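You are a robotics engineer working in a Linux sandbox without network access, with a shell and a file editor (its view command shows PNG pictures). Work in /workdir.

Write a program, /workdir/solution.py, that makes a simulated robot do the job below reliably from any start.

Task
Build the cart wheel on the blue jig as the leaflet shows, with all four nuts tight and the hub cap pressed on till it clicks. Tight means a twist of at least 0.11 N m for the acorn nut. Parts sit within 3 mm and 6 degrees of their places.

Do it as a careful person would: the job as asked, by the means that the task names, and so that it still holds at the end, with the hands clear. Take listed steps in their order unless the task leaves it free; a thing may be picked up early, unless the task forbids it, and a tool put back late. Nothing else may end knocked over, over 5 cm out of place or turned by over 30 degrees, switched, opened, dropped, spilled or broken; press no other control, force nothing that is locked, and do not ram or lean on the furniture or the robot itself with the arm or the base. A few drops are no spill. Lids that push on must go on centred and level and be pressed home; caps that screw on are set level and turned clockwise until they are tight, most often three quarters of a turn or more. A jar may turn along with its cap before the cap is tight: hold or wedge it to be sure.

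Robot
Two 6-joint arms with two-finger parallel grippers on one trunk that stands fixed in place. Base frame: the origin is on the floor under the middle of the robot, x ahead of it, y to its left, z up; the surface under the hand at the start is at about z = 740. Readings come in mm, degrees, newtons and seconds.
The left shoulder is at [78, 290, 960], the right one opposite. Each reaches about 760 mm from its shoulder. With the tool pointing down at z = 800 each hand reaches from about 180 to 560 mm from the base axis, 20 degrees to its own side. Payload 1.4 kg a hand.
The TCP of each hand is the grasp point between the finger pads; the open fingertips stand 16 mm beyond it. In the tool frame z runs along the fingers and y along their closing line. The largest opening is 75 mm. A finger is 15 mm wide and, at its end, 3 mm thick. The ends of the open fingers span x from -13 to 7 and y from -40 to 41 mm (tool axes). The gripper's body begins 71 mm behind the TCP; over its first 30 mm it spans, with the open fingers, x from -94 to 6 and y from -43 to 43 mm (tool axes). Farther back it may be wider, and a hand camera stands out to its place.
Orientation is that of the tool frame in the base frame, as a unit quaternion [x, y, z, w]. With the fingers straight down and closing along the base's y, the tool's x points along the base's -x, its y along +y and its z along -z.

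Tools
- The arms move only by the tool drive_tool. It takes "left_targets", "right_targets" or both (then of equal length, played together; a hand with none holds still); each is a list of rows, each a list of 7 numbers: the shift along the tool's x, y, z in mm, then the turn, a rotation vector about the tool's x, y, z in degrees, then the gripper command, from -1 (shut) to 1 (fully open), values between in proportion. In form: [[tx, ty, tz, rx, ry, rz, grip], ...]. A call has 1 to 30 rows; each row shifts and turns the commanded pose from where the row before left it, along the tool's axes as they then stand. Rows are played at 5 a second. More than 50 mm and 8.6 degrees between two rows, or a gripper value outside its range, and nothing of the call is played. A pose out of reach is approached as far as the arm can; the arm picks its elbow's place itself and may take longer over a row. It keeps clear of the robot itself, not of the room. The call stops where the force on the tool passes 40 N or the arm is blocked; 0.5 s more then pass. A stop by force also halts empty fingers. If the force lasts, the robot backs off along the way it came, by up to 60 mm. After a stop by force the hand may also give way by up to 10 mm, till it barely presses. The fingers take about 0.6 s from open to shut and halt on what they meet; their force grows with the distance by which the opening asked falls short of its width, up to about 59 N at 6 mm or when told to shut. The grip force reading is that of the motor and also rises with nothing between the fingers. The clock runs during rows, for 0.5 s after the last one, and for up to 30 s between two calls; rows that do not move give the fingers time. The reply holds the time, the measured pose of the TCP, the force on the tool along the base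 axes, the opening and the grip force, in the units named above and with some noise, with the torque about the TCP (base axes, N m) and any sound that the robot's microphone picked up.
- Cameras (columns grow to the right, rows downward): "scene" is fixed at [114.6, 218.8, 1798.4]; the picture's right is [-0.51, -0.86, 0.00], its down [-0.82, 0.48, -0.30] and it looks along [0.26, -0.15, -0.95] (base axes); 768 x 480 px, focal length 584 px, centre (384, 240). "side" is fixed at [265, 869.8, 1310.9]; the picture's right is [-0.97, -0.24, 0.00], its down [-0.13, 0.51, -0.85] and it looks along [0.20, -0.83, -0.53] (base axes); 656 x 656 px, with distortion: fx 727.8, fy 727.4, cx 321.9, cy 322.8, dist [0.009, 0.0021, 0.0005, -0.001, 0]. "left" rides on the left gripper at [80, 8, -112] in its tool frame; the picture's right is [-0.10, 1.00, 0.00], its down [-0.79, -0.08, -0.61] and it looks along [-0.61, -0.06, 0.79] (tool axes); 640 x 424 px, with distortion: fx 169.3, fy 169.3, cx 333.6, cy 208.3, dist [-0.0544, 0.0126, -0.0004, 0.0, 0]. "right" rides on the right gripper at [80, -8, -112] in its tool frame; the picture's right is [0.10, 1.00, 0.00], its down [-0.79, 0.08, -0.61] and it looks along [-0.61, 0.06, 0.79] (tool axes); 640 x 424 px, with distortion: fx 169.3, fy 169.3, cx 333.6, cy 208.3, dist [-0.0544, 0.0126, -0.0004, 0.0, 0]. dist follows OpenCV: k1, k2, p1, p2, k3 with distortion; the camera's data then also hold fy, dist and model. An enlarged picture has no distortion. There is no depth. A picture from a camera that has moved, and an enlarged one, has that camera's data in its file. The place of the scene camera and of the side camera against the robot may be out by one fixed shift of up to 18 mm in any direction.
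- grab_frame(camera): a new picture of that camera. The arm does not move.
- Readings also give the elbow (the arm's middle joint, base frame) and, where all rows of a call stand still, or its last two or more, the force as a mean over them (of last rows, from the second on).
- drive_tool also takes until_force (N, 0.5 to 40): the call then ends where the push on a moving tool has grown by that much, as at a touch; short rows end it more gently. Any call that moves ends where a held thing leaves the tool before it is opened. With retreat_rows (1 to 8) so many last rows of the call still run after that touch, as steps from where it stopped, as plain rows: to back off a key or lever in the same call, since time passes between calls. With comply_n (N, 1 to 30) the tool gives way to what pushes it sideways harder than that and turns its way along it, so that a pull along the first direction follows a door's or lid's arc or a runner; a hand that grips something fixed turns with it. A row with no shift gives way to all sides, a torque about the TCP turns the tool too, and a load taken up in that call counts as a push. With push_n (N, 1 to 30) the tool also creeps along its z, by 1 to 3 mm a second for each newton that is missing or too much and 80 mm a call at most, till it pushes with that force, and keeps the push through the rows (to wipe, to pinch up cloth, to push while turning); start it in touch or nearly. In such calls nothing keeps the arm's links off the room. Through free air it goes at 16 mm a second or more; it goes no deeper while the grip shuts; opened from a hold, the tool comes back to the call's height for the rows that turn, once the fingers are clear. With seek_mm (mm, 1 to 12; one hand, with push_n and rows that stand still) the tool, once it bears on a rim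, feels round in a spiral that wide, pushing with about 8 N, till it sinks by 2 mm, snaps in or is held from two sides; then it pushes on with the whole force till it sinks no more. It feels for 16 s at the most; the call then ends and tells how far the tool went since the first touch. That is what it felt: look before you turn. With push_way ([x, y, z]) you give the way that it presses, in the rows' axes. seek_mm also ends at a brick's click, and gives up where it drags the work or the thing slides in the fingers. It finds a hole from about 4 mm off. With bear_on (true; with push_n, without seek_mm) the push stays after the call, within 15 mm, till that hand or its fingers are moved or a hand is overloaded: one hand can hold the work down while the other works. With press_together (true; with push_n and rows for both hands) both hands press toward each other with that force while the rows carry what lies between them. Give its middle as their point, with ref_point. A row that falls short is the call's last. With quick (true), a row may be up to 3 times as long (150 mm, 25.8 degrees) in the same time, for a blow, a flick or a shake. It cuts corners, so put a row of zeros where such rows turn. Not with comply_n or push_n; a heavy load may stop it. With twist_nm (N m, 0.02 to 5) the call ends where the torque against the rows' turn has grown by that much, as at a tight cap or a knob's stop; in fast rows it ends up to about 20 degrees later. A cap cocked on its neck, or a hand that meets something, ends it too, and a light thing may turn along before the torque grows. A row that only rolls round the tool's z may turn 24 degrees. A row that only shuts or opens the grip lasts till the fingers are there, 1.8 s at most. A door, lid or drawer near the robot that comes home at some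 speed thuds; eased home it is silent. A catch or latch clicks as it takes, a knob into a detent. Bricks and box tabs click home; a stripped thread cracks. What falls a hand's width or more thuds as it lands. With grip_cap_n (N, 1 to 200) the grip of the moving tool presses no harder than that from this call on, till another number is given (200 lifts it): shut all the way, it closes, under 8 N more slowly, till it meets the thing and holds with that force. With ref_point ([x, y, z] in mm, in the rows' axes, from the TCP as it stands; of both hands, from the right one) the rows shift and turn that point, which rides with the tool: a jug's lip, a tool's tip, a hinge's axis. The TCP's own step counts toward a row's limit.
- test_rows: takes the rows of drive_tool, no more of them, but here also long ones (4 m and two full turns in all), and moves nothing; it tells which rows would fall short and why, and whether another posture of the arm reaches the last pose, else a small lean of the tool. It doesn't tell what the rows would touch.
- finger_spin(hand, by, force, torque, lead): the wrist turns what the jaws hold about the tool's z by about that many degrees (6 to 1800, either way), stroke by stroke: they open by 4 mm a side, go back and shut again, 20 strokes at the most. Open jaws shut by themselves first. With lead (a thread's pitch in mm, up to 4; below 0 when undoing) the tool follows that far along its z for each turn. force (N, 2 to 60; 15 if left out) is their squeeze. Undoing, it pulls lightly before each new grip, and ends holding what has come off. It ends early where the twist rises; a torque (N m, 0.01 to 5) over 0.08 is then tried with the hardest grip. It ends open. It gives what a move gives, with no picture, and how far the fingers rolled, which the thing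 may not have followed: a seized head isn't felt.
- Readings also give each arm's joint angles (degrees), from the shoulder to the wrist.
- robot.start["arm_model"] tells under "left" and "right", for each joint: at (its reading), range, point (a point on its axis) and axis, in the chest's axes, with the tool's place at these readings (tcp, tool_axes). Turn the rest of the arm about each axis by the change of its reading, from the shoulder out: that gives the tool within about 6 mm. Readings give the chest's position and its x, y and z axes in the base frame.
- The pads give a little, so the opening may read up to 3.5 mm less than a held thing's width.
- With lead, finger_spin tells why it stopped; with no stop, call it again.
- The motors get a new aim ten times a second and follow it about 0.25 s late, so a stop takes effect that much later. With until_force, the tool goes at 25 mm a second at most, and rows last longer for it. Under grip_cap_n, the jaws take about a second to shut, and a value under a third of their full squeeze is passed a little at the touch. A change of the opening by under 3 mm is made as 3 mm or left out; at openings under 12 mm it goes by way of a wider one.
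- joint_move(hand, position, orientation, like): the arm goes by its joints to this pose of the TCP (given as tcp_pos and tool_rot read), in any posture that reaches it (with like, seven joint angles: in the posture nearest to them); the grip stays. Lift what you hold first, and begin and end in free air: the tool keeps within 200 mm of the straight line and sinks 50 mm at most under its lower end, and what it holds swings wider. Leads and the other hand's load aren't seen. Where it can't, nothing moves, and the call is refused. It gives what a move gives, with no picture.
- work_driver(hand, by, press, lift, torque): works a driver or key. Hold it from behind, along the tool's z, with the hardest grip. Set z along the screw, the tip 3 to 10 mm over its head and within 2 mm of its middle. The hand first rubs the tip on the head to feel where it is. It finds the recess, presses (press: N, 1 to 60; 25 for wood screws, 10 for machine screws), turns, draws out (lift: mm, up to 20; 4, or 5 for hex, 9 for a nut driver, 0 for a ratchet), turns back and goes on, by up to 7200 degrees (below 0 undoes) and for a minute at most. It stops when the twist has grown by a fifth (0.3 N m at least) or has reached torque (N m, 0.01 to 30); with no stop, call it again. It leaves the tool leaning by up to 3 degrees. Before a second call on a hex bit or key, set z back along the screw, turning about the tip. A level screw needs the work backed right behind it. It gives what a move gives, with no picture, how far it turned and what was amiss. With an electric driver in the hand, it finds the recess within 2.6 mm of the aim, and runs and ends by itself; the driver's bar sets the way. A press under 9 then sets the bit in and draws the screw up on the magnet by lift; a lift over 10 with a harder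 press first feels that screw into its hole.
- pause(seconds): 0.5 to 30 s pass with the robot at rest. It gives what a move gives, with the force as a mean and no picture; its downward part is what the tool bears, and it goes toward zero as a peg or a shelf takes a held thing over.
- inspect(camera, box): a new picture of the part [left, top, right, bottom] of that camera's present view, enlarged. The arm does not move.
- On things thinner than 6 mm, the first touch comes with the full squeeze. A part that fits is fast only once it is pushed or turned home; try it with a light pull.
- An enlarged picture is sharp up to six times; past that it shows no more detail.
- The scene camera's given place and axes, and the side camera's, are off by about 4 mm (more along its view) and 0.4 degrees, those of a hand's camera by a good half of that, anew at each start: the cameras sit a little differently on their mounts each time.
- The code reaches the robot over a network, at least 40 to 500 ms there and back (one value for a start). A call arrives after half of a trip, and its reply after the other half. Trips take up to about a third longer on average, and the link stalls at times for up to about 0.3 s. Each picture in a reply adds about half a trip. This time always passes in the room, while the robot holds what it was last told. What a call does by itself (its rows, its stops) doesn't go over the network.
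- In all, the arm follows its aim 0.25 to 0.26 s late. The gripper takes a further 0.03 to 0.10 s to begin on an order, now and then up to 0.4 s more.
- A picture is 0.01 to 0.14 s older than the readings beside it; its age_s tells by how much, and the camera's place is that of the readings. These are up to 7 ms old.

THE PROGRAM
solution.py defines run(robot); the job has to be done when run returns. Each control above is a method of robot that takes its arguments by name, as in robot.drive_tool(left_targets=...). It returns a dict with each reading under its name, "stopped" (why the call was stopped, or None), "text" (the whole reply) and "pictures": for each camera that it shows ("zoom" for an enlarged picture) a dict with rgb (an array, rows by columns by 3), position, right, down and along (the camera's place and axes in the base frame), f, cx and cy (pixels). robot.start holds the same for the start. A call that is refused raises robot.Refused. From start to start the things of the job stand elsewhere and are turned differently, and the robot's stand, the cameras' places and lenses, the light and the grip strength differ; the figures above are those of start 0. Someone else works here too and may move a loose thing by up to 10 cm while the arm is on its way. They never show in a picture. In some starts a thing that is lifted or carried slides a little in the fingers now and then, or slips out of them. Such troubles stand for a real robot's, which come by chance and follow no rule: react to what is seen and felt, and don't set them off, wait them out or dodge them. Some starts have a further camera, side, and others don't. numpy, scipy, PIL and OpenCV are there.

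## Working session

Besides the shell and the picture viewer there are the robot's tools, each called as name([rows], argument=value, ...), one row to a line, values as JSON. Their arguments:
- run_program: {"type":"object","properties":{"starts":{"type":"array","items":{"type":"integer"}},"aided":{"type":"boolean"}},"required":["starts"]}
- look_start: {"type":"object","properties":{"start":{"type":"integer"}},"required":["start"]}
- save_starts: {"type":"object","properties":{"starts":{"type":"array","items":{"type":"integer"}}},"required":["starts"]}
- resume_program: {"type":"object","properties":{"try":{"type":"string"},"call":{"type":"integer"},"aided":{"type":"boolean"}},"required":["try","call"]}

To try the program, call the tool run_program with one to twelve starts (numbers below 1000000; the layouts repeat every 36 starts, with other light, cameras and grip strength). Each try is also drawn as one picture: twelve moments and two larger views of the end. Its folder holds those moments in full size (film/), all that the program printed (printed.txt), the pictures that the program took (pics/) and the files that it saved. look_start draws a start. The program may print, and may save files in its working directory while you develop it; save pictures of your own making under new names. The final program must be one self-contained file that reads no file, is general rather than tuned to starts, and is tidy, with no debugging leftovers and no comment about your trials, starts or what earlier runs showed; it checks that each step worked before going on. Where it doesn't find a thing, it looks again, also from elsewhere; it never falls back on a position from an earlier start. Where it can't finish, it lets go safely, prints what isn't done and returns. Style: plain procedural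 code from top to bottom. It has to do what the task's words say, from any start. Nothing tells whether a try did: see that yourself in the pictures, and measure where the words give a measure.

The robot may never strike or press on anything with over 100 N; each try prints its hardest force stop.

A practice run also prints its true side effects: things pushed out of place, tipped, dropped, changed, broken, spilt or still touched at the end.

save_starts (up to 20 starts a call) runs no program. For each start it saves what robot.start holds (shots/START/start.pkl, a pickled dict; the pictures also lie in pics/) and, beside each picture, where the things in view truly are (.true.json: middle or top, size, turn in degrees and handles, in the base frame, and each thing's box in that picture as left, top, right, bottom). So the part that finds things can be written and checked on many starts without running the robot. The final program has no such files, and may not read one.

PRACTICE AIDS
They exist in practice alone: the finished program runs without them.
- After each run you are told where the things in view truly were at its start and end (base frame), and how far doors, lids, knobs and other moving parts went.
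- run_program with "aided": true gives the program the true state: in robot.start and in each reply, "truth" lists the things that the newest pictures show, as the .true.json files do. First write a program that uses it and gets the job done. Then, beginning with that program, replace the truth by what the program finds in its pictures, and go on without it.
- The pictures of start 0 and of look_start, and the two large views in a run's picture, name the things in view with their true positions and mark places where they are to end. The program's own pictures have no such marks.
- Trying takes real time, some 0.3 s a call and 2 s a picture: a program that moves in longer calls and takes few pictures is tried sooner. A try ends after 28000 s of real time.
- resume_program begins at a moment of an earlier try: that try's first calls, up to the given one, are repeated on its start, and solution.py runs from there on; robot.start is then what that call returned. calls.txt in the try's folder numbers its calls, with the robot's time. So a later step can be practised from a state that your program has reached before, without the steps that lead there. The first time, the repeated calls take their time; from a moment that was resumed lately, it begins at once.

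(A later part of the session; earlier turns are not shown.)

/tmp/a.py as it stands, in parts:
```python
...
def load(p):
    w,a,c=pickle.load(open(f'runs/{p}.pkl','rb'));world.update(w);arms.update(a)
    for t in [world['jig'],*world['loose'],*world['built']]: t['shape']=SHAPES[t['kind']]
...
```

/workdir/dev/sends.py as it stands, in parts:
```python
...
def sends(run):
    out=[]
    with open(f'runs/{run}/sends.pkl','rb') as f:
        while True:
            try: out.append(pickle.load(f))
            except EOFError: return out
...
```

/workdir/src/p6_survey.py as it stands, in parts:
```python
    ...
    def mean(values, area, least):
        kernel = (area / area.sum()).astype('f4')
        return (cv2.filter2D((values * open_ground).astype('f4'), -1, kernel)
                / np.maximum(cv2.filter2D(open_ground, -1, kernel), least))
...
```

```bash
cd /workdir; sed -n 1,330p src/p8_place.py
```

```text
# ---------------------------------------------------------------- setting a part in

# height of the seat on the jig; heights over it at which the part meets its guide, and at which the fingers let it go
Seat = namedtuple('Seat', 'height entry release')
SEATS = {
    'bolt': Seat(35.9, 4.6, 0),
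    'lower bearing': Seat(12.8, 59.5, 0),
    'spacer': Seat(24.8, 47.5, 0),
    'red rim half': Seat(10.7, 17, 0),
    'upper bearing': Seat(54, 18.3, 7),
    'tyre': Seat(14, 28.5, 13),
    'white rim half': Seat(44.3, 21.7, 11),
    'washer': Seat(47.3, 10.5, 3.5),
    'nut': Seat(50.3, 7.8, 7),
    'seal': Seat(66.6, 5.7, 0),
    'cap': Seat(48.1, 25.9, 11.9),
}
# a part is on its guide when it is this far under the entry, and this near to its axis
GUIDED = {'nut': (-0.5, 1.3), 'seal': (0.9, 1.6)}
# level faces of the wheel: what they belong to, what covers them, and their height and radii
FACES = [('jig', 'red rim half', (10, 15, 80)), ('red rim half', 'white rim half', (44.2, 24, 60)),
         ('tyre', None, (55.3, 72, 92)), ('white rim half', None, (47.3, 25, 52))]
WATCHES = [(-10, 200, 128), (-80, 200, 112), (30, 205, 155)]
PITCH = 1.25
NUT_OPENING = 25
TIGHT = 0.35    # N m as read, of which the joints' friction takes up to half

# kind: radius and height at which the fingertips press on it, and their opening
PRESSES = {
    'upper bearing': (0, 12, 17),
    'tyre': (83, 41, 0),
    'white rim half': (65, 14.6, 0),
    'seal': (0, 7.8, 17),
    'cap': (0, 30.7, 8),
}


def adopt(view):
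    """Takes the view's measured pose for that of its hand."""
    arm = arms[view['hand']]
    if min(norm(arm['q'] - q) for q, _, _ in arm['sightings']) > 10:
        record(view)
    arm['patch'] = view['pose'] @ inv(model_pose(view['hand'], arm['q'], arm['play']))


def watch(hand, place=WATCHES[0], way=travel):
    """Sets the hand's camera to look at the jig from the side."""
    spot = world['jig']['pose'][:3, 3] + np.multiply(place, [1, SIDE[hand], 1])
    target = within_reach(hand, spot, heading(hand, spot), 25)
    if norm(untwist(inv(target) @ hand_pose(hand))) > 20:
        way(hand, target, opening=0)


def against_built(views, fixed, point, reach, screens=()):
    """Measures the views' poses against fixed things, and adopts them; gives those views for which this has worked."""
    playing = [(thing, [0.3, 0.3, 0, 0, 0, 0.3]) for thing in fixed if thing['kind'] == 'white rim half']
    unsure = views
    for wide, patched in ((reach, True), (14, False), (14, True)):
        for view in unsure:
            arm = arms[view['hand']]
            view['pose'] = hand_pose(view['hand']) if patched else model_pose(view['hand'], arm['q'], arm['play'])
            align(view, fixed, point, wide, screens)
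        if unsure:
            fit(views, fixed, [(view, [2, 2, 2, 0.5, 0.5, 0.5]) for view in views] + playing, screens)
            unsure = [view for view in views if view['match'] <= 0.42]
    if unsure: dbg('UNSURE', [(v['hand'], v['match'], v['count']) for v in views])  #D
    views = [view for view in views if view['match'] > 0.42]
    DEV['was'] = [untwist(inv(hand_pose(v['hand'])) @ v['pose'])[:3] for v in views]  #D
    for view in views:
        adopt(view)
    return views


def sight(part, reach=3):
    """Both cameras measure their hands and the part, held or not, against what is built."""
    fixed, size = [thing for thing in assembly() if thing is not part], KINDS[part['kind']].outer
    span = 2.2 * size + 110 if size > 50 else 150 if any(thing['kind'] == 'red rim half' for thing in fixed) else 115
    views = [view for view in (look(hand, apply(place_of(part), (0, 0, -3)), span) for hand in SIDE) if view]
    views, part['match'] = against_built(views, fixed, place_of(part)[:3, 3], reach, [part]), 0
    if not views:
        return False
    before = part['pose']  #D
    found = (measure_held if part['holder'] else measure_built)(views, part, fixed)
    dbg('sight', DEV['fits'], [(t['kind'][:3], round(t['match'], 2), t['count']) for t in (*fixed, part) if t['count'] > 100 or t is part], untwist(inv(before) @ part['pose']), *DEV['was'])  #D
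    return found


def sight_surely(part, reach, content):
    """Sights the part, and again from other places until content says that this will do."""
    found = sight(part, reach)
    for place in (*WATCHES[1:], WATCHES[0]):
        if found and content(part):
            break
        watch(OTHER[part['hand']], place, move)
        found = sight(part, 8)
    return found


def facing(part, seat, yaw):
    """The seat, turned so that the hand holds the part on it with that yaw."""
    return seat @ pose(rz(yaw - yaw_of(over(part, seat, 0))))


def swing_of(nut, seat):
    """The hand's first and last yaw in a stroke that turns the nut."""
    others = [thing for thing in assembly() if thing is not nut]
    merits = [merit(nut['holder'], over(nut, facing(nut, seat, yaw), 0), 26, others) for yaw in YAWS]
    return best_swing(np.array(merits))[1:]


def turned_seat(part, seat):
    """The seat, turned to that one of its equal positions which suits the holding hand best."""
    kind, hand = part['kind'], part['holder']
    if kind == 'nut':
        return facing(part, seat, swing_of(part, seat)[0])
    _, entry, release = SEATS[kind]
    seats = [seat @ pose(rz(yaw)) for yaw in range(0, 360, KINDS[kind].symmetry or 5)]
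    merits = [merit(hand, over(part, turned, release), GRIPS[kind].width + 10, assembly())
              - 3 * out_of_sight(hand, over(part, turned, entry), apply(seat, (0, 0, entry))) for turned in seats]
    return seats[np.argmax(merits)]


def out_of_sight(hand, target, point):
    """Whether the hub hides the point from the hand's camera."""
    hub = shape(tubes=[(0, 20, 0, 68)])
    point, eye = apply(inv(world['jig']['pose']), [point, (target @ arms[hand]['mount'])[:3, 3]])
    return hidden(point[None], eye, hub, 0)[0]


def over(part, seat, height):
    """The hand's pose that holds the part at that height over the seat."""
    return shift(z=height) @ seat @ inv(part['pose'])


def offset(part, seat):
    """Shift and turn of the part from its seat, in the world's axes."""
    place = place_of(part)
    return np.r_[place[:3, 3] - seat[:3, 3], untwist(place @ inv(seat))[3:]]


def line_up(part, seat, entry):
    """Corrects the hand until the part would meet its guide, if the shoulder alone lowered it."""
    kind = part['kind']
    lean = 1.2 if KINDS[kind].outer > 50 else 2.5
    keyed = KINDS[kind].symmetry > 0 and kind != 'nut'
    allowed = np.array([0.7, 0.7, 1.5, lean, lean, 4 if not keyed else 2.2 if kind == 'bolt' else 0.8])
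    for nudges in (3, 3, 2, 0):
        sight(part, 3)
        for count in range(nudges + 1):
            miss = offset(part, seat if keyed else seat @ pose(rz(yaw_of(place_of(part)) - yaw_of(seat))))
            gap = miss[2] - entry
            miss[:2] += shoulder_way(part['holder'], place_of(part)[:3, 3])[0][:2] * gap
            miss[2] = gap - np.clip(gap, 2, 6)
            good = norm(miss / allowed) < 1.5
            if good or count == nudges:
                break
            nudge(part['holder'], -miss, part['pose'][:3, 3], allowed)
        dbg('   line', count, gap, miss)  #D
        if good and count == 0:
            return


def wiggle(part, seat, height, push, shake, turns=2):
    """Presses the part towards that height over its seat, with a small circling force to free it."""
    hand, point = part['holder'], place_of(part)[:3, 3]
    arm, miss, step = arms[hand], offset(part, seat), np.zeros(6)
    wish = -np.r_[1.3 * miss[:2], np.clip(miss[2] - height, 0, 10), miss[3:]]
    rows = jacobian(hand, arm['q'], point)
    if push > 2 or turns == 1:
        step = np.linalg.solve(rows, wish * [0.3, 0.3, 1, 0.5, 0.5, 0])
    else:
        step[[1, 3, 4]] = np.linalg.solve(rows[:3, [1, 3, 4]], wish[:3])
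    step /= max(abs(step).max() / 4, 1)
    arm['side'] = np.eye(6)[1] + np.clip(step, -1, 1) * [0, 0, 1, 0, 0, 0]
    middle = arm['q'] + step + trail(hand, arm['side'])
    send(hand, [middle + bend(hand, point, rz(60 * k) @ [shake * share, 0, -push])
                for k, share in enumerate([0, 0.7, *[1] * (6 * turns - 3), 0.7, 0.4, 0])])


def on_guide(part):
    depth, slack = GUIDED.get(part['kind'], (2.5, 3))
    miss = offset(part, part['seat'])
    return miss[2] < SEATS[part['kind']].entry - depth and norm(miss[:2]) < slack


def enter(part):
    """Brings the part onto its guide, with another try wherever it comes to rest beside it."""
    hand, seat, entry = part['holder'], part['seat'], SEATS[part['kind']].entry
    for _ in range(6):
        move(hand, over(part, seat, entry + 5), pace=6, free=offset(part, seat)[2] > entry + 3)
        line_up(part, seat, entry)
        sink(hand, place_of(part)[:3, 3], offset(part, seat)[2] - entry + (3.25 if part['kind'] == 'nut' else 4.75))
        for shake in (1, 2, 0):
            found = sight(part)
            dbg('   enter', offset(part, seat), arms[hand]['force'])  #D
            if found and on_guide(part):
                return
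            if shake == 0 or norm(offset(part, seat)[:2]) > 2.6:
                break
            wiggle(part, seat, entry - 5, 2, shake)
    raise Trouble(f"the {part['kind']} does not go into its place")


def lead_down(part):
    """Leads the part down its guide as far as the fingers have room, pressing harder while it sticks."""
    seat, height, push = part['seat'], SEATS[part['kind']].release, 1
    while push < (5 if part['kind'] == 'washer' else 34) and on_guide(part) and offset(part, seat)[2] > height + 0.8:
        before = offset(part, seat)[2]
        wiggle(part, seat, height - 2, push, 1, 1)
        stuck = before - offset(part, seat)[2] < 4
        if stuck or not on_guide(part) or offset(part, seat)[2] < height + 0.8:
            sight(part)
        dbg('   lead', push, offset(part, seat), arms[part['holder']]['force'])  #D
        push += 3 * stuck


def set_in(part):
    """Brings the part down its guide, and again if it comes up when the strain is taken out of the arm."""
    for _ in range(4):
        if not on_guide(part):
            enter(part)
        lead_down(part)
        low = offset(part, part['seat'])[:3]
        relax(part['holder'])
        if norm(offset(part, part['seat'])[:3] - low) > 2:
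            dbg('   JUMP', offset(part, part['seat'])[:3] - low, arms[part['holder']]['q'][2])  #D
            sight(part)
        if on_guide(part) and offset(part, part['seat'])[2] < low[2] + 2:
            return
        dbg('   AGAIN', offset(part, part['seat']))  #D
    raise Trouble(f"the {part['kind']} does not stay in its place")


def let_go(part, least_match):
    """Opens the fingers and looks where the part has come to rest; False if it is not seen over its seat."""
    open_hand(part)
    if part['kind'] in FALLEN or norm(offset(part, part['seat'])[:2]) > 20:
        return False
    world['built'].append(part)
    sight_surely(part, 3, lambda _: seated(part) or part['match'] > 0.7)
    dbg('RESTS', part['kind'], offset(part, part['seat']), part['match'])  #D
    return part['match'] > least_match


def grip_again(part):
    """Grips a part that rests short of its seat, as it was held before."""
    hand, kind, seat = part['hand'], part['kind'], part['seat']
    target = shift(*offset(part, seat)[:3]) @ seat @ inv(part['grip'])
    above = shift(z=max(-miss_of(hand, target, CORNER)[2], 20)) @ target
    move(hand, above, target, pace=8, opening=GRIPS[kind].width + 12)
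    sight(part)
    settle(hand, shift(*offset(part, seat)[:3]) @ seat @ inv(part['grip']), CORNER, (1.2, 1.2, 0.8, 2, 2, 2))
    close_on(hand, kind, hand_pose(hand))
    hold(hand, part, part['grip'])
    if not holds(hand, kind):
        raise Slip(f'the fingers have missed the {kind}')
    sight(part)


def press(part, spot, opening, force):
    """Presses on a spot of the part with the fingertips."""
    hand, goal = part['hand'], pose(at=spot)
    target = max((pose(pointing(yaw, tilt), spot) @ shift(*-CORNER) for yaw in YAWS for tilt in range(12, 50, 6)),
                 key=lambda p: merit(hand, shift(z=3) @ p, opening, assembly()) + 3 * abs(p[2, 2]))
    tip = {'holder': hand, 'pose': inv(target) @ goal}
    move(hand, over(tip, goal, max(offset(tip, goal)[2], 20)), over(tip, goal, 8), pace=10, opening=opening)
    sight(part)
    settle(hand, over(tip, goal, 4), CORNER, (0.9, 0.9, 2, 3, 3, 5))
    sink(hand, spot, offset(tip, goal)[2] + 2)
    for push in np.linspace(0, force, 5)[1:]:
        wiggle(tip, goal, -3, push, 1, 1)
        dbg('   press', push, offset(tip, goal), arms[hand]['force'])  #D
        if part['kind'] == 'cap' and clicked():
            break
    relax(hand)
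    move(hand, shift(z=30) @ hand_pose(hand), pace=8)
    sight_surely(part, 3, lambda _: seated(part) or part['match'] > 0.7)
    dbg('PRESSED', part['kind'], offset(part, part['seat']), part['match'])  #D


def clicked():
    return any('snap' in sound or 'click' in sound for sound in world['heard'])


def seated(part):
    miss = offset(part, part['seat'])
    return norm(miss[:2]) < 2.5 and miss[2] < (1 if part['kind'] in PRESSES else 1.4) and norm(miss[3:5]) < 4


def count_in(part):
    """A part that has been seen on its seat serves as a landmark from then on, unless it is covered."""
    kind, seat = part['kind'], part['seat']
    slack = offset(part, seat)[:2] * (kind in ('tyre', 'white rim half', 'washer'))
    part['pose'] = shift(*slack) @ seat @ pose(rz(yaw_of(part['pose']) - yaw_of(seat)))
    part['shape'] = BUILT_SHAPES.get(kind, part['shape'])


def press_home(part):
    """Presses a part that has stopped short of its seat, on its highest side if it is wide or cocked."""
    for force in (20, 26, 30, 30):
        if seated(part) and (part['kind'] != 'cap' or clicked()):
            return
        radius, top, opening = PRESSES[part['kind']]
        if not radius and norm(offset(part, part['seat'])[3:5]) > 3:
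            radius, opening = KINDS[part['kind']].outer - 4.5, 0
        spots = apply(part['pose'], corners(12, 2 * radius, top))
        press(part, spots[spots[:, 2].argmax()], opening, force)


def swing(hand, holding, first, last, step, push=0):
    """Turns the hand about a stud from one yaw to another; holding gives its pose for a yaw."""
    yaws = first + (last - first) * eased(int(abs(last - first) / step) + 2)
    path = [joints_for(hand, holding(yaw)) for yaw in yaws]
    pressing = [bend(hand, apply(holding(first), CORNER), [0, 0, -push], q) for q in path]
    follow(hand, path, extra=pressing, free=False, quick=step > 5)


def start_nut(nut):
    """Turns the nut onto its bolt until it holds against a light pull. Its seat turns with it."""
    hand, seat, entry = nut['holder'], nut['seat'], SEATS['nut'].entry
    first, last = swing_of(nut, seat)
    for _ in range(6):
        enter(nut)
        swing(hand, lambda yaw: over(nut, facing(nut, seat, yaw), entry - 1.5), first, last, 4, 2.5)
        relax(hand)
        move(hand, shift(z=8) @ hand_pose(hand), pace=3, free=False)
        found, miss = sight(nut), offset(nut, seat)
        dbg('   pulled', first, last, miss)  #D
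```

```bash
cd /workdir; sed -n 330,640p src/p8_place.py
```

```text
        dbg('   pulled', first, last, miss)  #D
        if found and miss[2] < entry + 0.8 and norm(miss[:2]) < 2:
            nut.update(seat=facing(nut, seat, yaw_of(hand_pose(hand))), started=True)
            relax(hand)
            return
    raise Trouble('a nut does not catch its thread')


def torque_on(hand, seat):
    """The torque with which the hand turns something clockwise about the seat, its joints' friction included."""
    arm = arms[hand]
    return (arm['moment'] + np.cross(hand_pose(hand)[:3, 3] - seat[:3, 3], arm['force']) / 1000)[2]


def stroke(hand, holding, seat, start, end, step):
    """Turns the gripped nut in steps. Tells whether it resisted: by its torque, or by prising the jaws apart."""
    width = arms[hand]['width']
    yaws = np.linspace(start, end, max(int((start - end) / step + 0.7), 1) + 1)
    for first, last in zip(yaws, yaws[1:]):
        swing(hand, holding, first, last, 9 if step > 30 else 4)
        dbg('   stroke', first, yaw_of(hand_pose(hand)), arms[hand]['width'], arms[hand]['moment'][2], torque_on(hand, seat), miss_of(hand, holding(last), CORNER)[:3])  #D
        if torque_on(hand, seat) > TIGHT or arms[hand]['width'] > width + 0.8:
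            return True
    return False


def plan_strokes(nut):
    """The hand that best turns the nut, its tilt, and its first and last yaw."""
    others, plans = [thing for thing in assembly() if thing is not nut], []
    for hand, tilt in itertools.product(SIDE, range(18, 55, 6)):
        grasps = [grasp_at('nut', nut['seat'], yaw, tilt, 0, 2) for yaw in YAWS]
        worth, *ends = best_swing(np.array([merit(hand, grasp, NUT_OPENING, others) for grasp in grasps]))
        plans.append((worth - 0.05 * tilt, hand, tilt, *ends))
    dbg('plan', max(plans))  #D
    return max(plans)[1:]


def tighten(nut):
    """Turns the nut down stroke by stroke, until it is seated and has resisted in two strokes running."""
    hand, tilt, first, last = plan_strokes(nut)
    nut['hand'], seat = hand, nut['seat']
    height, flat = offset(nut, seat)[2], yaw_of(nut['pose']) + 30

    def holding(yaw):
        return grasp_at('nut', seat, yaw, tilt, 0, max(height, 0) + 1)
    watch(OTHER[hand])
    travel(hand, shift(z=30) @ holding(last), NUT_OPENING)
    unseen, resisted, astride = 360, False, False
    for _ in range(3000 // (first - last) + 10):
        start = first + 5 - (first + 5 - flat) % 60
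        start += 60 * (start < last + 15)
        swing(hand, lambda yaw: shift(z=0 if astride else 30) @ holding(yaw), yaw_of(hand_pose(hand)), start, 9)
        if not astride:
            sight(nut, 6)
            move(hand, holding(start), pace=8)
        if (unseen > 300 or resisted or not astride) and sight(nut):
            height, unseen = (height + offset(nut, seat)[2]) / 2, 0
            dbg('   nut', height, offset(nut, seat), nut['match'])  #D
        settle(hand, holding(start), CORNER, (2.5, 2.5, 2, 3, 3, 6), 2)
        set_fingers(hand, 0, 3, grip_cap_n=GRIPS['nut'].squeeze)
        was, astride = resisted, holds(hand, 'nut')
        resisted = astride and stroke(hand, holding, seat, start, last, 7 if was else 20 if height < 0.9 else 120)
        if astride:
            flat = yaw_of(hand_pose(hand))
            unseen, height = unseen + start - flat, height - (start - flat) * PITCH / 360
            nut['pose'] = seat @ pose(rz(flat - 30 - yaw_of(seat)), (0, 0, max(height, 0)))
        relax(hand, NUT_OPENING)
        done = was and resisted and height < 1
        astride = astride and norm(miss_of(hand, holding(flat), CORNER)[:2]) < 6
        if done or not astride:
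            dbg('   lifted', done)  #D
            move(hand, shift(z=30) @ hand_pose(hand), pace=8)
        if done:
            return
    raise Trouble('a nut does not get tight')


def carry(part):
    """Holds a part that has been taken over its seat, the other hand watching."""
    kind, hand = part['kind'], part['holder']
    watch(OTHER[hand])
    part['seat'] = turned_seat(part, part['seat'])
    travel(hand, over(part, part['seat'], max(SEATS[kind].entry + 18, PIN_TOP + 12 - SEATS[kind].height)))
    if not sight_surely(part, 8, lambda _: True):
        raise Trouble(f'the {kind} is not to be seen in the fingers')
    if joint_room(hand, over(part, part['seat'], SEATS[kind].entry)) < -3:
        raise Trouble(f'the {kind} lies askew in the fingers')


def held_flat(part):
    """Whether the hand leans so far that its camera would lose a washer behind the wheel's rim."""
    return part['kind'] == 'washer' and abs(hand_pose(part['holder'])[2, 2]) < np.cos(45 * RAD)


def bring(part):
    """Brings a part onto its guide and down it; False if it has ended somewhere else."""
    try:
        if 'grip' in part:
            grip_again(part)
        elif not take(part):
            return False
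        elif part['kind'] in FALLEN or held_flat(part):
            put_back(part)
            return False
        else:
            carry(part)
        (start_nut if part['kind'] == 'nut' else set_in)(part)
        return let_go(part, 0.4)
    except Slip as slip:
        print(slip)
        dbg('SLIP', place_of(part)[:3, 3])  #D
        return let_go(part, 0.6)
    except Trouble as trouble:
        if not part['holder']:
            raise
        print(trouble)
        dbg('PUT BACK', trouble)  #D
        put_back(part)
        return False


def resting_near(views, kind, middle, spots):
    """The part of that kind that best fits the views, if it rested on one of the spots round the middle."""
    trials = []
    for yaw in range(0, KINDS[kind].symmetry or 1, 20):
        thing = thing_of(kind, pose(rz(yaw), middle))
        step_by, score = best_shift(views, [thing], spots - middle, assembly())
        trials.append((score, step_by @ thing['pose']))
    thing['pose'] = max(trials, key=lambda trial: trial[0])[1]
    locate(views, thing, 2, assembly(), 10, 2)
    return {**thing, 'pose': stood(thing, middle[2])}


def parts_on_faces(views, kind):
    """The parts of that kind which the views show resting on a level face of what is built, best first."""
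    built, jig, trials = [thing['kind'] for thing in [world['jig'], *world['built']]], world['jig']['pose'], []
    for height, inner, outer in (face for owner, cover, face in FACES if owner in built and cover not in built):
        spots = level_grid(outer, 1.5)
        off_studs = norm(spots[:, None, :2] - STUDS, axis=2).min(1) > 10
        spots = spots[off_studs & (inner < norm(spots, axis=1)) & (norm(spots, axis=1) < outer)]
        spots = apply(jig, spots + [0, 0, height])
        for middle in apply(jig, corners(8, inner + outer, height)):
            near = spots[norm(spots - middle, axis=1) < outer / 2]
            trials += [resting_near(views, name, middle, near) for name in SHAPES if upright(name) == kind]
    dbg('on wheel', [(t['pose'][:3, 3].round(), round(t['match'], 2), t['count']) for t in trials if t['match'] > 0.5])  #D
    return sorted((thing for thing in trials if thing['match'] > 0.7 and thing['count'] > 25),
                  key=lambda thing: -thing['match'])


def yellow_on_wheel(view):
    """Places on the wheel where the view shows a washer's colour but no washer is known, best first."""
    share, cells = in_brass(view)['brass'], level_grid(50 * CELL, CELL).reshape(101, 101, 3)
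    spots = apply(world['jig']['pose'], cells + [0, 0, 53])
    score = cv2.GaussianBlur(sample(share, pixels(view, apply(inv(eye_of(view)), spots))), (0, 0), 4)
    peaks = (score > 0.05) & (score == cv2.dilate(score, np.ones((13, 13)))) & (norm(cells, axis=-1) < 100)
    dbg('yellow', spots[peaks].round().tolist(), score[peaks])  #D
    return spots[peaks][np.argsort(-score[peaks])[:3]]


def find_on_wheel(kind):
    """Looks for a small part that has fallen onto what is built: for a washer by its colour, else by its edges."""
    hub = apply(world['jig']['pose'], (0, 0, 45))
    for place in WATCHES:
        if kind not in missing() or KINDS[kind].outer > 25:
            return
        for hand in SIDE:
            watch(hand, place)
        views = against_built([view for view in (look(hand, hub, 280) for hand in SIDE) if view], assembly(), hub, 8)
        if kind == 'washer':
            for spot in [spot for view in views for spot in yellow_on_wheel(view)]:
                if kind in missing() and is_new(spot):
                    washer = stray_washer('left' if spot[1] > hub[1] else 'right', spot)
                    if washer['match'] > 0.55:
                        note(washer)
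        elif views:
            for thing in parts_on_faces(views, kind):
                note(thing)


def search(kind, near):
    """Looks for a missing part on the table and on the wheel, beginning near a place.

    After a mishap at the rail, the other washers may have dropped off its ridge, and are looked for too.
    """
    if kind == 'washer' and by_rail(near):
        world['loose'] = [thing for thing in world['loose'] if not on_ridge(thing)]
    if norm(near[:2] - world['jig']['pose'][:2, 3]) < 100:
        find_on_wheel(kind)
    survey(near, kind)


def seat_of(kind, stud):
    return world['jig']['pose'] @ pose(rz(30 if kind == 'bolt' else 0), (*stud, SEATS[kind].height))


def next_part(kind, stud):
    """A loose part of that kind, with its seat: one that lies on the wheel, or else the nearest."""
    for searches_left in (3, 2, 1, 0):
        parts = [thing for thing in world['loose'] if upright(thing['kind']) == kind]
        if parts:
            part = min(parts, key=lambda thing: (thing['pose'][2, 3] < TABLE + 30, thing['pose'][0, 3]))
            part['seat'] = seat_of(kind, stud)
            return part
        if searches_left:
            search(kind, world['jig']['pose'][:3, 3])
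    raise Trouble(f'no {kind} was found that a hand can take')


def check_washer(stud):
    """Looks whether the washer still lies on that stud, and builds it in again if it is found anywhere else."""
    seat = seat_of('washer', stud)
    washers = [thing for thing in world['built'] if thing['kind'] == 'washer']
    washer = min(washers, key=lambda thing: norm(offset(thing, seat)[:2]))
    for hand in SIDE:
        watch(hand)

    def in_place(_):
        return washer['match'] > 0.6 and seated(washer)
    seen = sight_surely(washer, 8, in_place) and in_place(washer)
    dbg('WASHER', seen, offset(washer, seat), washer['match'], washer['count'])  #D
    if not seen:
        forget(washer)
        search('washer', seat[:3, 3])
        if 'washer' not in missing():
            return build_in('washer', stud)
        print('A washer is not to be seen.')
        world['built'].append(washer)
    count_in(washer)


def build_in(kind, stud):
    """Builds one part in, and does again what has not worked."""
    part, world['heard'] = None, []
    for _ in range(14):
        if kind == 'nut' and not part:
            check_washer(stud)
        part = part or next_part(kind, stud)
        if not bring(part):
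            forget(part)
            search(kind, part['pose'][:3, 3])
            part = None
            continue
        if kind in PRESSES:
            press_home(part)
        if part.get('started'):
            tighten(part)
        if seated(part):
            count_in(part)
            return
    raise Trouble(f'the {kind} does not get onto its seat')


def fetch_washers():
    """Lays those washers on the open table which the wheel, once built, would put out of reach."""
    wheel = [thing_of(kind, seat_of(kind, (0, 0))) for kind in ('tyre', 'white rim half', 'upper bearing')]
    for _ in range(10):
        washers = known_washers()
        for washer in washers:
            washer['seat'] = seat_of('washer', STUDS[0])
        shut_in = [washer for washer in washers
                   if washer['kind'] in FALLEN or best_grasp(washer, wheel)[0] < best_grasp(washer, [])[0] - 3]
        if not shut_in:
            return
        washer = shut_in[0]
        try:
            if take(washer):
                put_back(washer)
        except Slip:
            open_hand(washer)
        forget(washer)
        search('washer', washer['pose'][:3, 3])


# ---------------------------------------------------------------- the job

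MIDST = [(0, 0)]
LEAFLET = [(kind, stud) for kind, studs in (
    ('bolt', STUDS), ('lower bearing', MIDST), ('spacer', MIDST), ('red rim half', MIDST), ('upper bearing', MIDST),
    ('tyre', MIDST), ('white rim half', MIDST), ('washer', STUDS), ('nut', STUDS), ('seal', MIDST), ('cap', MIDST),
) for stud in studs]


def clear_away():
    """Sets down what is still held, and takes both hands out of the way."""
    for hand, arm in arms.items():
        if arm['held']:
            put_back(arm['held'])
        elif arm['width'] < 45 and hand_pose(hand)[2, 3] < TABLE + 100:
            relax(hand, arm['width'] + 8)
    for hand in SIDE:
        park(hand)


def run(robot):
    steps = list(LEAFLET)
    wake(robot)
    try:
        get_ready()
        survey()
        find_rail()
        fetch_washers()
        while steps:
            build_in(*steps[0])
            steps.pop(0)
    except (Trouble, robot.Refused) as trouble:
        print(f'Stopped: {trouble}.')
    try:
        clear_away()
    except (Trouble, robot.Refused) as trouble:
        print(f'The hands are not clear: {trouble}.')
    print('Not done: ' + ', '.join(kind for kind, _ in steps) if steps else 'The wheel is built.')
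```

```bash
cd /workdir; cat src/dbg.py; cat lg; cat final.sh; ls runs/067_start154 | head -30; W=190 ./lg 067_start154 | awk '{print}' | grep -n "" | sed -n '1,3p'
```

```text
# ---------------------------------------------------------------- DEV
import pickle, time, os, copy
np.set_printoptions(precision=2, suppress=True, linewidth=200)
DEV = dict(calls=0, pics=0, fits=0, t=0, log=open('log.txt', 'a', buffering=1), t0=time.time())
def dbg(*a):
    print(f"[{DEV['calls']}|{DEV['t']:.0f}s]", *[f'{x:.2f}' if isinstance(x, (float, np.floating)) else x for x in a], file=DEV['log'])
class Abort(Exception): pass
class Spy:
    def __init__(s, r): s.r = r; s.start = r.start; s.Refused = r.Refused
    def __getattr__(s, name):
        def call(**kw):
            if DEV['t'] > DEV.get('limit', 1e9): DEV['limit'] = 1e9; raise Abort()
            out = getattr(s.r, name)(**kw); DEV['calls'] += 1; DEV['t'] = out.get('time', DEV['t'])
            if name in ('inspect', 'grab_frame'): DEV['pics'] += 1
            else:
                DEV['reply'] = out
                for l in out['text'].split('\n'):
                    if not l.startswith(('stops so far', 'time', 'left_', 'right_', 'chest', 'left joints', 'right joints')): dbg('   >>', l[:300])
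            if 'truth' in out: DEV['truth'] = out['truth']
            return out
        return call
_picture_of, _fit = picture_of, fit
def picture_of(hand, box):
    v = _picture_of(hand, box); v['n'] = DEV['pics']; v['call'] = DEV['calls']; return v
def lite(x):
    if isinstance(x, dict) and 'rgb' in x: return {k: copy.deepcopy(v) for k, v in x.items() if k not in ('rgb', 'slopes', 'fingers')}
    return {k: copy.deepcopy(v) for k, v in x.items() if k != 'shape'}
def keep(tag, views, things=(), **more):
    with open('views.pkl', 'ab') as f:
        pickle.dump(dict(tag=tag, views=[lite(v) for v in views if v], things=[lite(t) for t in things], mounts={h: arms[h]['mount'] for h in arms}, **more), f)
def fit(views, things, free, screens=(), **kw):
    allt = [*things, *screens]; items = [*views, *allt]
    pre = [lite(x) for x in items]
    _fit(views, things, free, screens, **kw)
    DEV['fits'] += 1
    keep('fit', views, allt, n=len(things), pre=pre, free=[([x is i for x in items].index(True), s) for i, s in free], kw=kw, call=DEV['calls'], id=DEV['fits'])
def checkpoint(name):
    w = {k: v for k, v in world.items() if k != 'robot'}
    pickle.dump((w, arms, DEV['calls']), open(f'state_{name}.pkl', 'wb')); dbg('CHECKPOINT', name, f"real {time.time()-DEV['t0']:.0f} cpu {time.process_time():.0f}")
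def restore(robot, path):
    w, a, DEV['calls'] = pickle.load(open(path, 'rb')); world.update(w, robot=robot, heard=[]); arms.update(a)
    for t in [world['jig'], *world['loose'], *world['built'], *[x['held'] for x in arms.values() if x['held']]]: t['shape'] = SHAPES.get(t['kind'],t['shape'])
    world.setdefault('rail',None); world.setdefault('misses',[])
    for t in world['built']:
        if 'seat' in t: t['shape']=BUILT_SHAPES.get(t['kind'],t['shape'])
_send=send
def send(hand,aims,opening=None,**o):
    a=arms[hand]; q0,aim0,lead=a['q'].copy(),a['aim'].copy(),a['lead'].copy()
    try: _send(hand,aims,opening,**o)
    finally:
        import inspect as _i
        with open('sends.pkl','ab') as f: pickle.dump(dict(call=DEV['calls'],hand=hand,by=[x.function for x in _i.stack(0)[1:4]],q0=q0,aim0=aim0,aims=np.array(aims),q=a['q'].copy(),aim=a['aim'].copy(),side=a['side'].copy(),lead=lead,burden=burden(hand),force=a['force'].copy(),held=a['held'] and a['held']['kind']),f)
#!/bin/bash
# lg [run] : log of the newest (or given) run, squeezed
r=${1:-$(ls -t /workdir/runs | head -1)}; cat /workdir/runs/$r/log.txt | sed 's/  */ /g; s/\[ /[/g; s/ \]/]/g; s/np.float64//g; s/np.int64//g' | cut -c1-${W:-260}; tail -n 6 /workdir/runs/$r/printed.txt
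#!/bin/bash
cd /workdir; cat src/p[0-9]*.py | grep -v '  #D$' > solution.py; python -m py_compile solution.py && grep -n "dbg\|DEV" solution.py; wc -l solution.py
calls.txt
film
film.png
log.txt
pics
printed.txt
sends.pkl
solution.py
state_0.pkl
state_1.pkl
state_10.pkl
state_11.pkl
state_12.pkl
state_13.pkl
state_14.pkl
state_15.pkl
state_16.pkl
state_17.pkl
state_18.pkl
state_19.pkl
state_2.pkl
state_20.pkl
state_3.pkl
state_4.pkl
state_5.pkl
state_6.pkl
state_7.pkl
state_8.pkl
state_9.pkl
state_cal.pkl
1:[3|4s] fingers left 0.93 [-0.84 1.01 2.5 0.04 0.02 -0.05]
2:[6|9s] fingers right 0.99 [-2.11 -0.47 -0.33 0.09 -0.02 -0.04]
3:[10|16s] cal left True 0.89 362 [-3.93 1.16 2.09 -1.01 0.33 0.03]
```

```bash
cd /workdir; grep -n "PUT BACK" runs/067_start154/printed.txt | head; grep -n "grasp nut" runs/067_start154/printed.txt | head -20
```

```text
(no output)
```

```bash
cd /workdir; W=170 ./lg 067_start154 | awk -F'[][|]' '$2>=1185 && $2<=1300' | grep -v "^.*sight" | head -70
```

```text
[1185|1776s] CHECKPOINT 15 real 3541 cpu 224
[1185|1776s] STEP 15 ('nut', (28.28, 28.28))
[1188|1779s] WASHER True [0.24 0.99 0.01 0.06 0.24 44.24] 0.96 25
[1188|1779s] grasp nut ((-0.49860216600616014), 'right', (-2.857820566903669), 36, 0)
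[1190|1785s] find_again nut 0.84 110 [2.42 0.73 -1.4 0.03 -0.24 0.9]
[1190|1785s] grasp nut ((-0.5342199069528031), 'right', (-1.9539067251693503), 36, 0)
[1195|1792s] find_again nut 0.80 122 [0.62 1.6 1.27 0.07 -0.23 0.64]
[1200|1797s] find_again nut 0.64 128 [-0.03 -0.01 -0.37 -0.07 -0.02 5.39]
[1201|1798s] at grasp [-0.67 -0.11 0.13]
[1202|1800s] closed 13.00 [-0.91 0.5 -0.09] [-1.5 -0.1 1.6]
[1204|1802s] in hand 13.00 0.71 80 [-2.18 -0.94 0.45 0.78 -1.83 -5.7] [-0.4 0.1 -3.3]
[1213|1815s] line 3 -10.47 [-10.07 -4.28 -12.47 -3.12 2.99 -0.02]
[1218|1819s] line 3 -7.93 [-13. 4.23 -9.93 -1.56 3.32 0.03]
[1222|1822s] line 2 -0.06 [5.72 7.6 -2.06 -0.17 -1.51 0.01]
[1224|1822s] line 0 -2.24 [4.09 9.85 -4.24 -0.58 -1.55 0.01]
[1227|1825s] enter [1.37 9.82 -0.39 -0.47 -1.4 -1.01] [-5.2 -3.5 1.4]
[1233|1832s] line 3 -5.06 [-5.86 0.94 -7.06 -2.03 -0.3 -0.02]
[1238|1836s] line 3 -3.05 [-8.18 1.78 -5.05 -0.76 1.2 0.]
[1242|1839s] line 2 -4.76 [-8.04 2.99 -6.76 -0.42 -0.02 -0.]
[1244|1839s] line 0 -4.76 [-8.44 3.17 -6.76 0.21 -0.13 -0.]
[1247|1842s] enter [-9.69 2.73 3.4 -0.07 -0.1 1.44] [-5.4 -2.3 3.1]
[1253|1850s] line 3 -1.98 [6.49 -8.78 -3.98 -1.05 1.14 -0.]
[1258|1855s] line 3 -4.02 [5.89 -9.32 -6.02 -1.79 2.23 -0.01]
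[1262|1858s] line 2 -4.49 [3.39 -6.98 -6.49 -1.47 2.3 -0.]
[1264|1858s] line 0 -5.30 [4.54 -8.69 -7.3 -1.11 2.77 0.01]
[1267|1861s] enter [2.25 -10.63 0.04 -1.69 3.01 -10.26] [-5.8 -5.2 1.3]
[1273|1869s] line 3 -5.25 [0.48 -9.1 -7.25 0.55 1.24 0.01]
[1278|1873s] line 3 -5.53 [3.12 -8.26 -7.53 -0.53 -0.2 -0.]
[1282|1876s] line 2 -5.36 [2.85 -9.55 -7.36 -0.61 -1.52 0.01]
[1284|1876s] line 0 -5.20 [3.05 -10.54 -7.2 -1.31 -1.31 0.]
[1287|1880s] enter [0.94 -12.04 0.41 -1.16 -0.98 1.78] [0.2 -3.1 3.2]
[1293|1887s] line 3 -4.36 [-13.96 10. -6.36 1.15 -3.29 0.03]
[1298|1892s] line 3 -7.13 [-4.08 -4.13 -9.13 -1.88 2.44 0.01]
```

```bash
cd /workdir; cat > /tmp/s.py <<'E'
import pickle,sys,numpy as np
np.set_printoptions(precision=1,suppress=True,linewidth=200)
f=open(f'runs/{sys.argv[1]}/sends.pkl','rb');a,b=int(sys.argv[2]),int(sys.argv[3])
while True:
    try: s=pickle.load(f)
    except EOFError: break
    if a<=s['call']<=b: print(s['call'],s['hand'][0],s['by'][0],'q',s['q'],'dq',s['q']-s['q0'],'aim-q',s['aim']-s['q'],'F',s['force'])
E
python /tmp/s.py 067_start154 1205 1262
```

```text
1205 r follow q [ 34.1  59.8  49.7  40.7  69.7 -30.6] dq [ 40.6  40.5 -89.1  57.  -17.1 -26.3] aim-q [ 0.6 -1.5  0.9 -0.9 -1.4 -0. ] F [ 0.3 -0.8  1. ]
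1208 r follow q [ 33.7  59.5  55.5  35.   68.9 -31.8] dq [-0.4 -0.2  5.8 -5.7 -0.8 -1.2] aim-q [-0.3 -5.   0.7 -1.8 -1.1  0.2] F [5.4 5.5 0.1]
1211 r nudge q [ 33.8  59.3  55.9  34.7  69.3 -31.7] dq [ 0.1 -0.2  0.3 -0.3  0.4  0.1] aim-q [ 0.1 -5.1 -0.3 -2.2  1.5  1.2] F [6.1 4.2 0.7]
1212 r nudge q [ 33.9  59.3  55.9  34.7  69.8 -31.5] dq [ 0.2 -0.   0.  -0.   0.5  0.2] aim-q [-0.  -5.2  0.  -3.1  1.7  1.1] F [ 2.   2.6 -0.8]
1213 r nudge q [ 34.   59.1  56.2  34.4  70.1 -31.3] dq [ 0.1 -0.1  0.2 -0.3  0.3  0.2] aim-q [ 0.1 -5.1 -0.2 -3.5  1.7  1.1] F [ 6.5  4.2 -0.8]
1216 r nudge q [ 34.2  59.1  56.2  34.3  71.1 -30.9] dq [ 0.2 -0.1  0.1 -0.1  0.9  0.4] aim-q [-0.  -5.2 -0.  -4.3  1.7  0.9] F [5.8 4.2 1.1]
1217 r nudge q [ 34.3  59.   56.3  34.2  71.7 -30.4] dq [ 0.2 -0.   0.1 -0.1  0.6  0.5] aim-q [-0.  -5.2 -0.  -4.5  1.9  0.8] F [4.6 4.8 0.5]
1218 r nudge q [ 33.8  58.9  56.6  32.9  68.7 -30.5] dq [-0.5 -0.1  0.3 -1.2 -3.  -0.1] aim-q [-0.9 -5.  -0.2 -3.6 -0.3 -0.3] F [ 1.2  2.6 -1.4]
1221 r nudge q [ 34.1  58.9  56.6  28.9  70.8 -31. ] dq [ 0.3 -0.  -0.  -4.   2.1 -0.5] aim-q [-0.3 -5.   0.1  0.1  2.3 -0.3] F [ 3.   3.3 -1.1]
1222 r nudge q [ 34.3  58.8  56.4  29.3  71.3 -30.9] dq [ 0.2 -0.  -0.2  0.4  0.5  0.1] aim-q [-0.2 -5.   0.3  4.5  2.3  0.9] F [ 8.1  6.3 -1.4]
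1225 r sink q [ 34.5  59.6  56.8  28.8  71.2 -30.9] dq [ 0.2  0.7  0.4 -0.4 -0.1  0. ] aim-q [-0.1 -1.4 -0.4  0.9  0.8  1. ] F [-5.2 -3.5  1.4]
1228 r follow q [ 33.8  59.3  56.3  31.2  68.1 -32.6] dq [-0.7 -0.3 -0.5  2.4 -3.1 -1.8] aim-q [-1.2 -5.3 -1.1  3.6  0.3  0.3] F [ 1.7  3.  -3.5]
1231 r nudge q [ 34.4  59.2  56.1  31.6  70.  -32.6] dq [ 0.6 -0.1 -0.2  0.4  1.9  0. ] aim-q [-0.6 -5.5  0.2  3.8  3.4  1. ] F [ 6.   6.8 -2.3]
1232 r nudge q [ 34.2  58.5  56.7  32.5  70.  -32.6] dq [-0.2 -0.7  0.6  0.9 -0.  -0. ] aim-q [-1.1 -4.6 -0.6  3.2  1.   1. ] F [3.7 4.8 0.4]
1233 r nudge q [ 34.5  58.5  56.6  32.9  71.2 -33.3] dq [ 0.3 -0.  -0.1  0.4  1.2 -0.7] aim-q [-0.4 -4.9  0.2  0.3  3.2 -0.9] F [ 3.8  4.2 -0.1]
1236 r nudge q [ 33.3  58.4  56.9  32.6  67.6 -33.6] dq [-1.2 -0.1  0.4 -0.3 -3.6 -0.3] aim-q [-1.2 -4.5 -0.3 -2.   0.6  1.1] F [ 0.9  3.4 -0.8]
1237 r nudge q [ 33.1  58.3  57.   32.6  67.2 -33.9] dq [-0.3 -0.   0.  -0.  -0.4 -0.3] aim-q [-1.6 -4.5  0.  -2.7  1.9 -0.8] F [-1.2  2.6 -0.9]
1238 r nudge q [ 33.4  58.4  56.8  32.7  68.  -33.9] dq [ 0.3  0.  -0.2  0.1  0.8  0.1] aim-q [-0.7 -4.8  0.2 -3.1  4.6  0.6] F [1.8 4.9 0.5]
1241 r nudge q [ 33.7  58.4  57.2  32.2  68.9 -33.8] dq [ 0.3 -0.   0.4 -0.6  0.9  0.1] aim-q [-0.7 -4.6 -0.3 -2.9  4.2  0.6] F [5.2 4.5 1.1]
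1242 r nudge q [ 33.9  58.3  57.2  32.2  69.6 -33.8] dq [ 0.2 -0.   0.   0.   0.7 -0. ] aim-q [-0.6 -4.8  0.1 -3.2  4.4  0.7] F [3.3 4.3 0.3]
1245 r sink q [ 34.   58.4  57.5  32.1  69.5 -33.8] dq [ 0.1  0.1  0.3 -0.1 -0.1  0. ] aim-q [-0.5 -1.1 -0.2 -0.1  1.8  0.6] F [-5.4 -2.3  3.1]
1248 r follow q [ 32.1  60.3  53.4  36.7  72.6 -32.6] dq [-2.   1.9 -4.1  4.6  3.1  1.2] aim-q [ 0.  -1.6 -1.2  0.9  0.3  1.4] F [-4.3 -2.5 -0.1]
1251 r nudge q [ 33.4  60.2  53.1  33.1  71.8 -30.8] dq [ 1.3 -0.1 -0.3 -3.6 -0.8  1.8] aim-q [ 0.4 -4.8  0.3 -0.8 -1.7  2. ] F [3.4 1.4 0.1]
1252 r nudge q [ 32.9  60.3  53.2  33.5  70.6 -30.9] dq [-0.5  0.   0.1  0.4 -1.2 -0.1] aim-q [ 0.1 -4.6 -0.   4.  -2.8  0.8] F [ 5.2  2.2 -0.9]
1253 r nudge q [ 32.4  60.2  53.3  34.3  69.7 -31. ] dq [-0.5 -0.1  0.2  0.9 -0.9 -0.1] aim-q [ 0.1 -4.5 -0.1  3.3 -3.1  0.8] F [ 3.   0.8 -2.3]
1256 r nudge q [ 32.6  60.2  53.1  34.3  70.2 -28.6] dq [ 0.2  0.1 -0.3 -0.1  0.4  2.4] aim-q [ 1.1 -4.8  0.3  0.7 -0.4  2. ] F [ 6.8  1.7 -1. ]
1257 r nudge q [ 32.9  60.2  53.1  34.3  71.4 -27. ] dq [0.3 0.  0.  0.  1.2 1.7] aim-q [ 1.3 -4.6  0.   0.6 -1.2  2.1] F [ 6.   1.4 -0.9]
1258 r nudge q [ 33.4  60.2  53.2  34.3  73.  -25.7] dq [ 0.5 -0.   0.1  0.   1.5  1.2] aim-q [ 1.5 -4.7 -0.   0.6 -1.5  2.3] F [ 3.3 -1.2 -1. ]
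1261 r nudge q [ 33.9  60.2  53.   34.4  74.7 -24.4] dq [ 0.5  0.  -0.2  0.1  1.8  1.3] aim-q [ 1.6 -4.9  0.2  0.5 -1.7  2.3] F [ 8.   1.7 -0.8]
1262 r nudge q [ 33.5  60.1  53.1  34.3  73.9 -23.6] dq [-0.3 -0.1  0.1 -0.  -0.8  0.8] aim-q [ 0.6 -4.7 -0.1  0.7 -4.2  2.6] F [ 6.6  1.2 -0.9]
```

```bash
cd /workdir; cat > /tmp/s2.py <<'E'
import pickle,sys,glob,numpy as np
np.set_printoptions(precision=1,suppress=True,linewidth=200)
for d in sorted(glob.glob('runs/06[4-7]*')):
    try: f=open(f'{d}/sends.pkl','rb')
    except: continue
    S=[]
    while True:
        try: S.append(pickle.load(f))
        except EOFError: break
    out=d[5:]
    for h in ('left','right'):
        T=[s for s in S if s['hand']==h]
        if not T: continue
        L=np.array([s['lead'] for s in T])
        up=[(s['aim']-s['q']-s['burden'])[1] for s in T if s['by'][0]=='follow' and s['by'][1]=='move' and s['side'][1]<0 and (s['q']-s['q0'])[1]<-1 ]
        out+=f"  {h[0]} minlead {L[:,0].min(0)} sat {np.mean(L[:,0,1]<-4.0):.2f} up5% {np.percentile(up,3):.1f}"
    print(out)
E
python /tmp/s2.py | tail -40
```

```text
064_start1028  l minlead [-0.5 -2.2 -1.2 -1.6 -0.7 -1. ] sat 0.00 up5% -2.6  r minlead [-0.6 -1.6 -1.6 -0.9 -1.2 -0.9] sat 0.00 up5% 0.4
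065_start131  l minlead [-0.7 -2.8 -2.3 -3.1 -2.1 -1. ] sat 0.00 up5% -3.2  r minlead [-0.9 -3.5 -1.8 -1.5 -1.4 -1.2] sat 0.00 up5% -3.6
065_start132  l minlead [-0.7 -3.4 -2.3 -2.  -2.  -1.2] sat 0.00 up5% -3.0  r minlead [-1.2 -3.7 -3.1 -2.3 -2.  -1.9] sat 0.00 up5% -3.5
065_start133  l minlead [-0.6 -2.4 -2.  -1.6 -1.1 -1. ] sat 0.00 up5% -2.7  r minlead [-0.5 -3.5 -2.4 -3.6 -1.3 -1.5] sat 0.00 up5% -4.0
065_start134  l minlead [-0.5 -2.1 -3.1 -1.4 -1.1 -1.2] sat 0.00 up5% -2.2  r minlead [-0.5 -1.9 -1.7 -1.5 -1.4 -1. ] sat 0.00 up5% -2.2
065_start34  l minlead [-0.6 -2.6 -1.6 -3.3 -1.1 -0.9] sat 0.00 up5% -2.7  r minlead [-0.5 -2.  -1.5 -1.8 -0.9 -0.8] sat 0.00 up5% -2.3
065_start69  l minlead [-0.7 -3.3 -2.8 -2.2 -0.9 -1.2] sat 0.00 up5% -2.8  r minlead [-0.6 -2.  -1.8 -1.6 -0.9 -1.2] sat 0.00 up5% -2.3
066_start131  l minlead [-0.9 -3.  -3.2 -2.9 -1.5 -1.6] sat 0.00 up5% -2.7  r minlead [-1.  -3.4 -3.1 -1.5 -1.2 -1.5] sat 0.00 up5% -3.6
066_start132  l minlead [-0.6 -3.2 -3.1 -2.5 -2.3 -1. ] sat 0.00 up5% -2.9  r minlead [-0.8 -2.3 -3.2 -1.5 -1.5 -1.8] sat 0.00 up5% -2.8
066_start133  l minlead [-0.6 -2.5 -2.9 -1.5 -1.1 -1.1] sat 0.00 up5% -2.7  r minlead [-0.5 -2.  -2.  -1.8 -1.2 -1.4] sat 0.00 up5% -2.3
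066_start69  l minlead [-0.6 -3.1 -2.7 -3.4 -1.5 -1.1] sat 0.00 up5% -2.5  r minlead [-0.6 -2.3 -1.6 -2.7 -1.  -1.1] sat 0.00 up5% -2.7
067_start144  l minlead [-0.8 -2.2 -1.7 -1.6 -1.1 -1.2] sat 0.00 up5% -2.5  r minlead [-0.6 -2.1 -2.5 -2.  -1.6 -1. ] sat 0.00 up5% -2.3
067_start145  l minlead [-0.5 -2.  -3.2 -0.9 -1.1 -1. ] sat 0.00 up5% -2.3  r minlead [-0.6 -4.1 -2.2 -1.5 -1.1 -1.1] sat 0.02 up5% -2.6
067_start146  l minlead [-0.5 -2.2 -2.7 -1.  -1.1 -1.1] sat 0.00 up5% -2.3  r minlead [-0.6 -2.9 -1.4 -2.1 -1.2 -0.8] sat 0.00 up5% -3.2
067_start147  l minlead [-0.5 -2.8 -1.4 -1.5 -0.9 -1. ] sat 0.00 up5% -2.8  r minlead [-0.7 -1.9 -1.3 -1.6 -0.8 -1. ] sat 0.00 up5% -2.4
067_start148  l minlead [-0.7 -2.3 -2.8 -1.3 -1.3 -1.1] sat 0.00 up5% -2.3  r minlead [-0.9 -1.9 -2.4 -1.6 -1.1 -0.9] sat 0.00 up5% -2.1
067_start149  l minlead [-0.5 -3.  -1.6 -2.2 -1.1 -1.1] sat 0.00 up5% -2.9  r minlead [-0.5 -2.5 -1.3 -1.8 -1.  -0.9] sat 0.00 up5% -2.4
067_start150  l minlead [-1.3 -2.1 -2.9 -1.1 -1.2 -0.9] sat 0.00 up5% -2.3  r minlead [-0.9 -3.9 -1.9 -1.8 -1.4 -1.5] sat 0.00 up5% -2.7
067_start151  l minlead [-0.6 -2.4 -1.5 -3.3 -1.  -1.1] sat 0.00 up5% -2.4  r minlead [-0.5 -2.3 -2.1 -1.5 -1.  -0.9] sat 0.00 up5% -2.3
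067_start152  l minlead [-0.7 -2.6 -2.  -1.8 -1.8 -1.5] sat 0.00 up5% -2.7  r minlead [-0.5 -2.4 -1.5 -2.  -1.5 -1.6] sat 0.00 up5% -2.4
067_start153  l minlead [-0.6 -2.2 -2.7 -1.2 -1.3 -1.1] sat 0.00 up5% -2.3  r minlead [-0.9 -3.1 -1.5 -2.2 -1.2 -1.3] sat 0.00 up5% -2.8
067_start154  l minlead [-0.9 -3.9 -3.4 -1.3 -1.3 -1.2] sat 0.00 up5% -3.7  r minlead [-1.7 -4.2 -3.  -3.4 -3.9 -1.3] sat 0.53 up5% -5.2
067_start155  l minlead [-0.6 -3.  -1.9 -2.  -1.1 -1. ] sat 0.00 up5% -3.0  r minlead [-0.7 -2.5 -1.4 -1.8 -1.2 -1. ] sat 0.00 up5% -2.6
```

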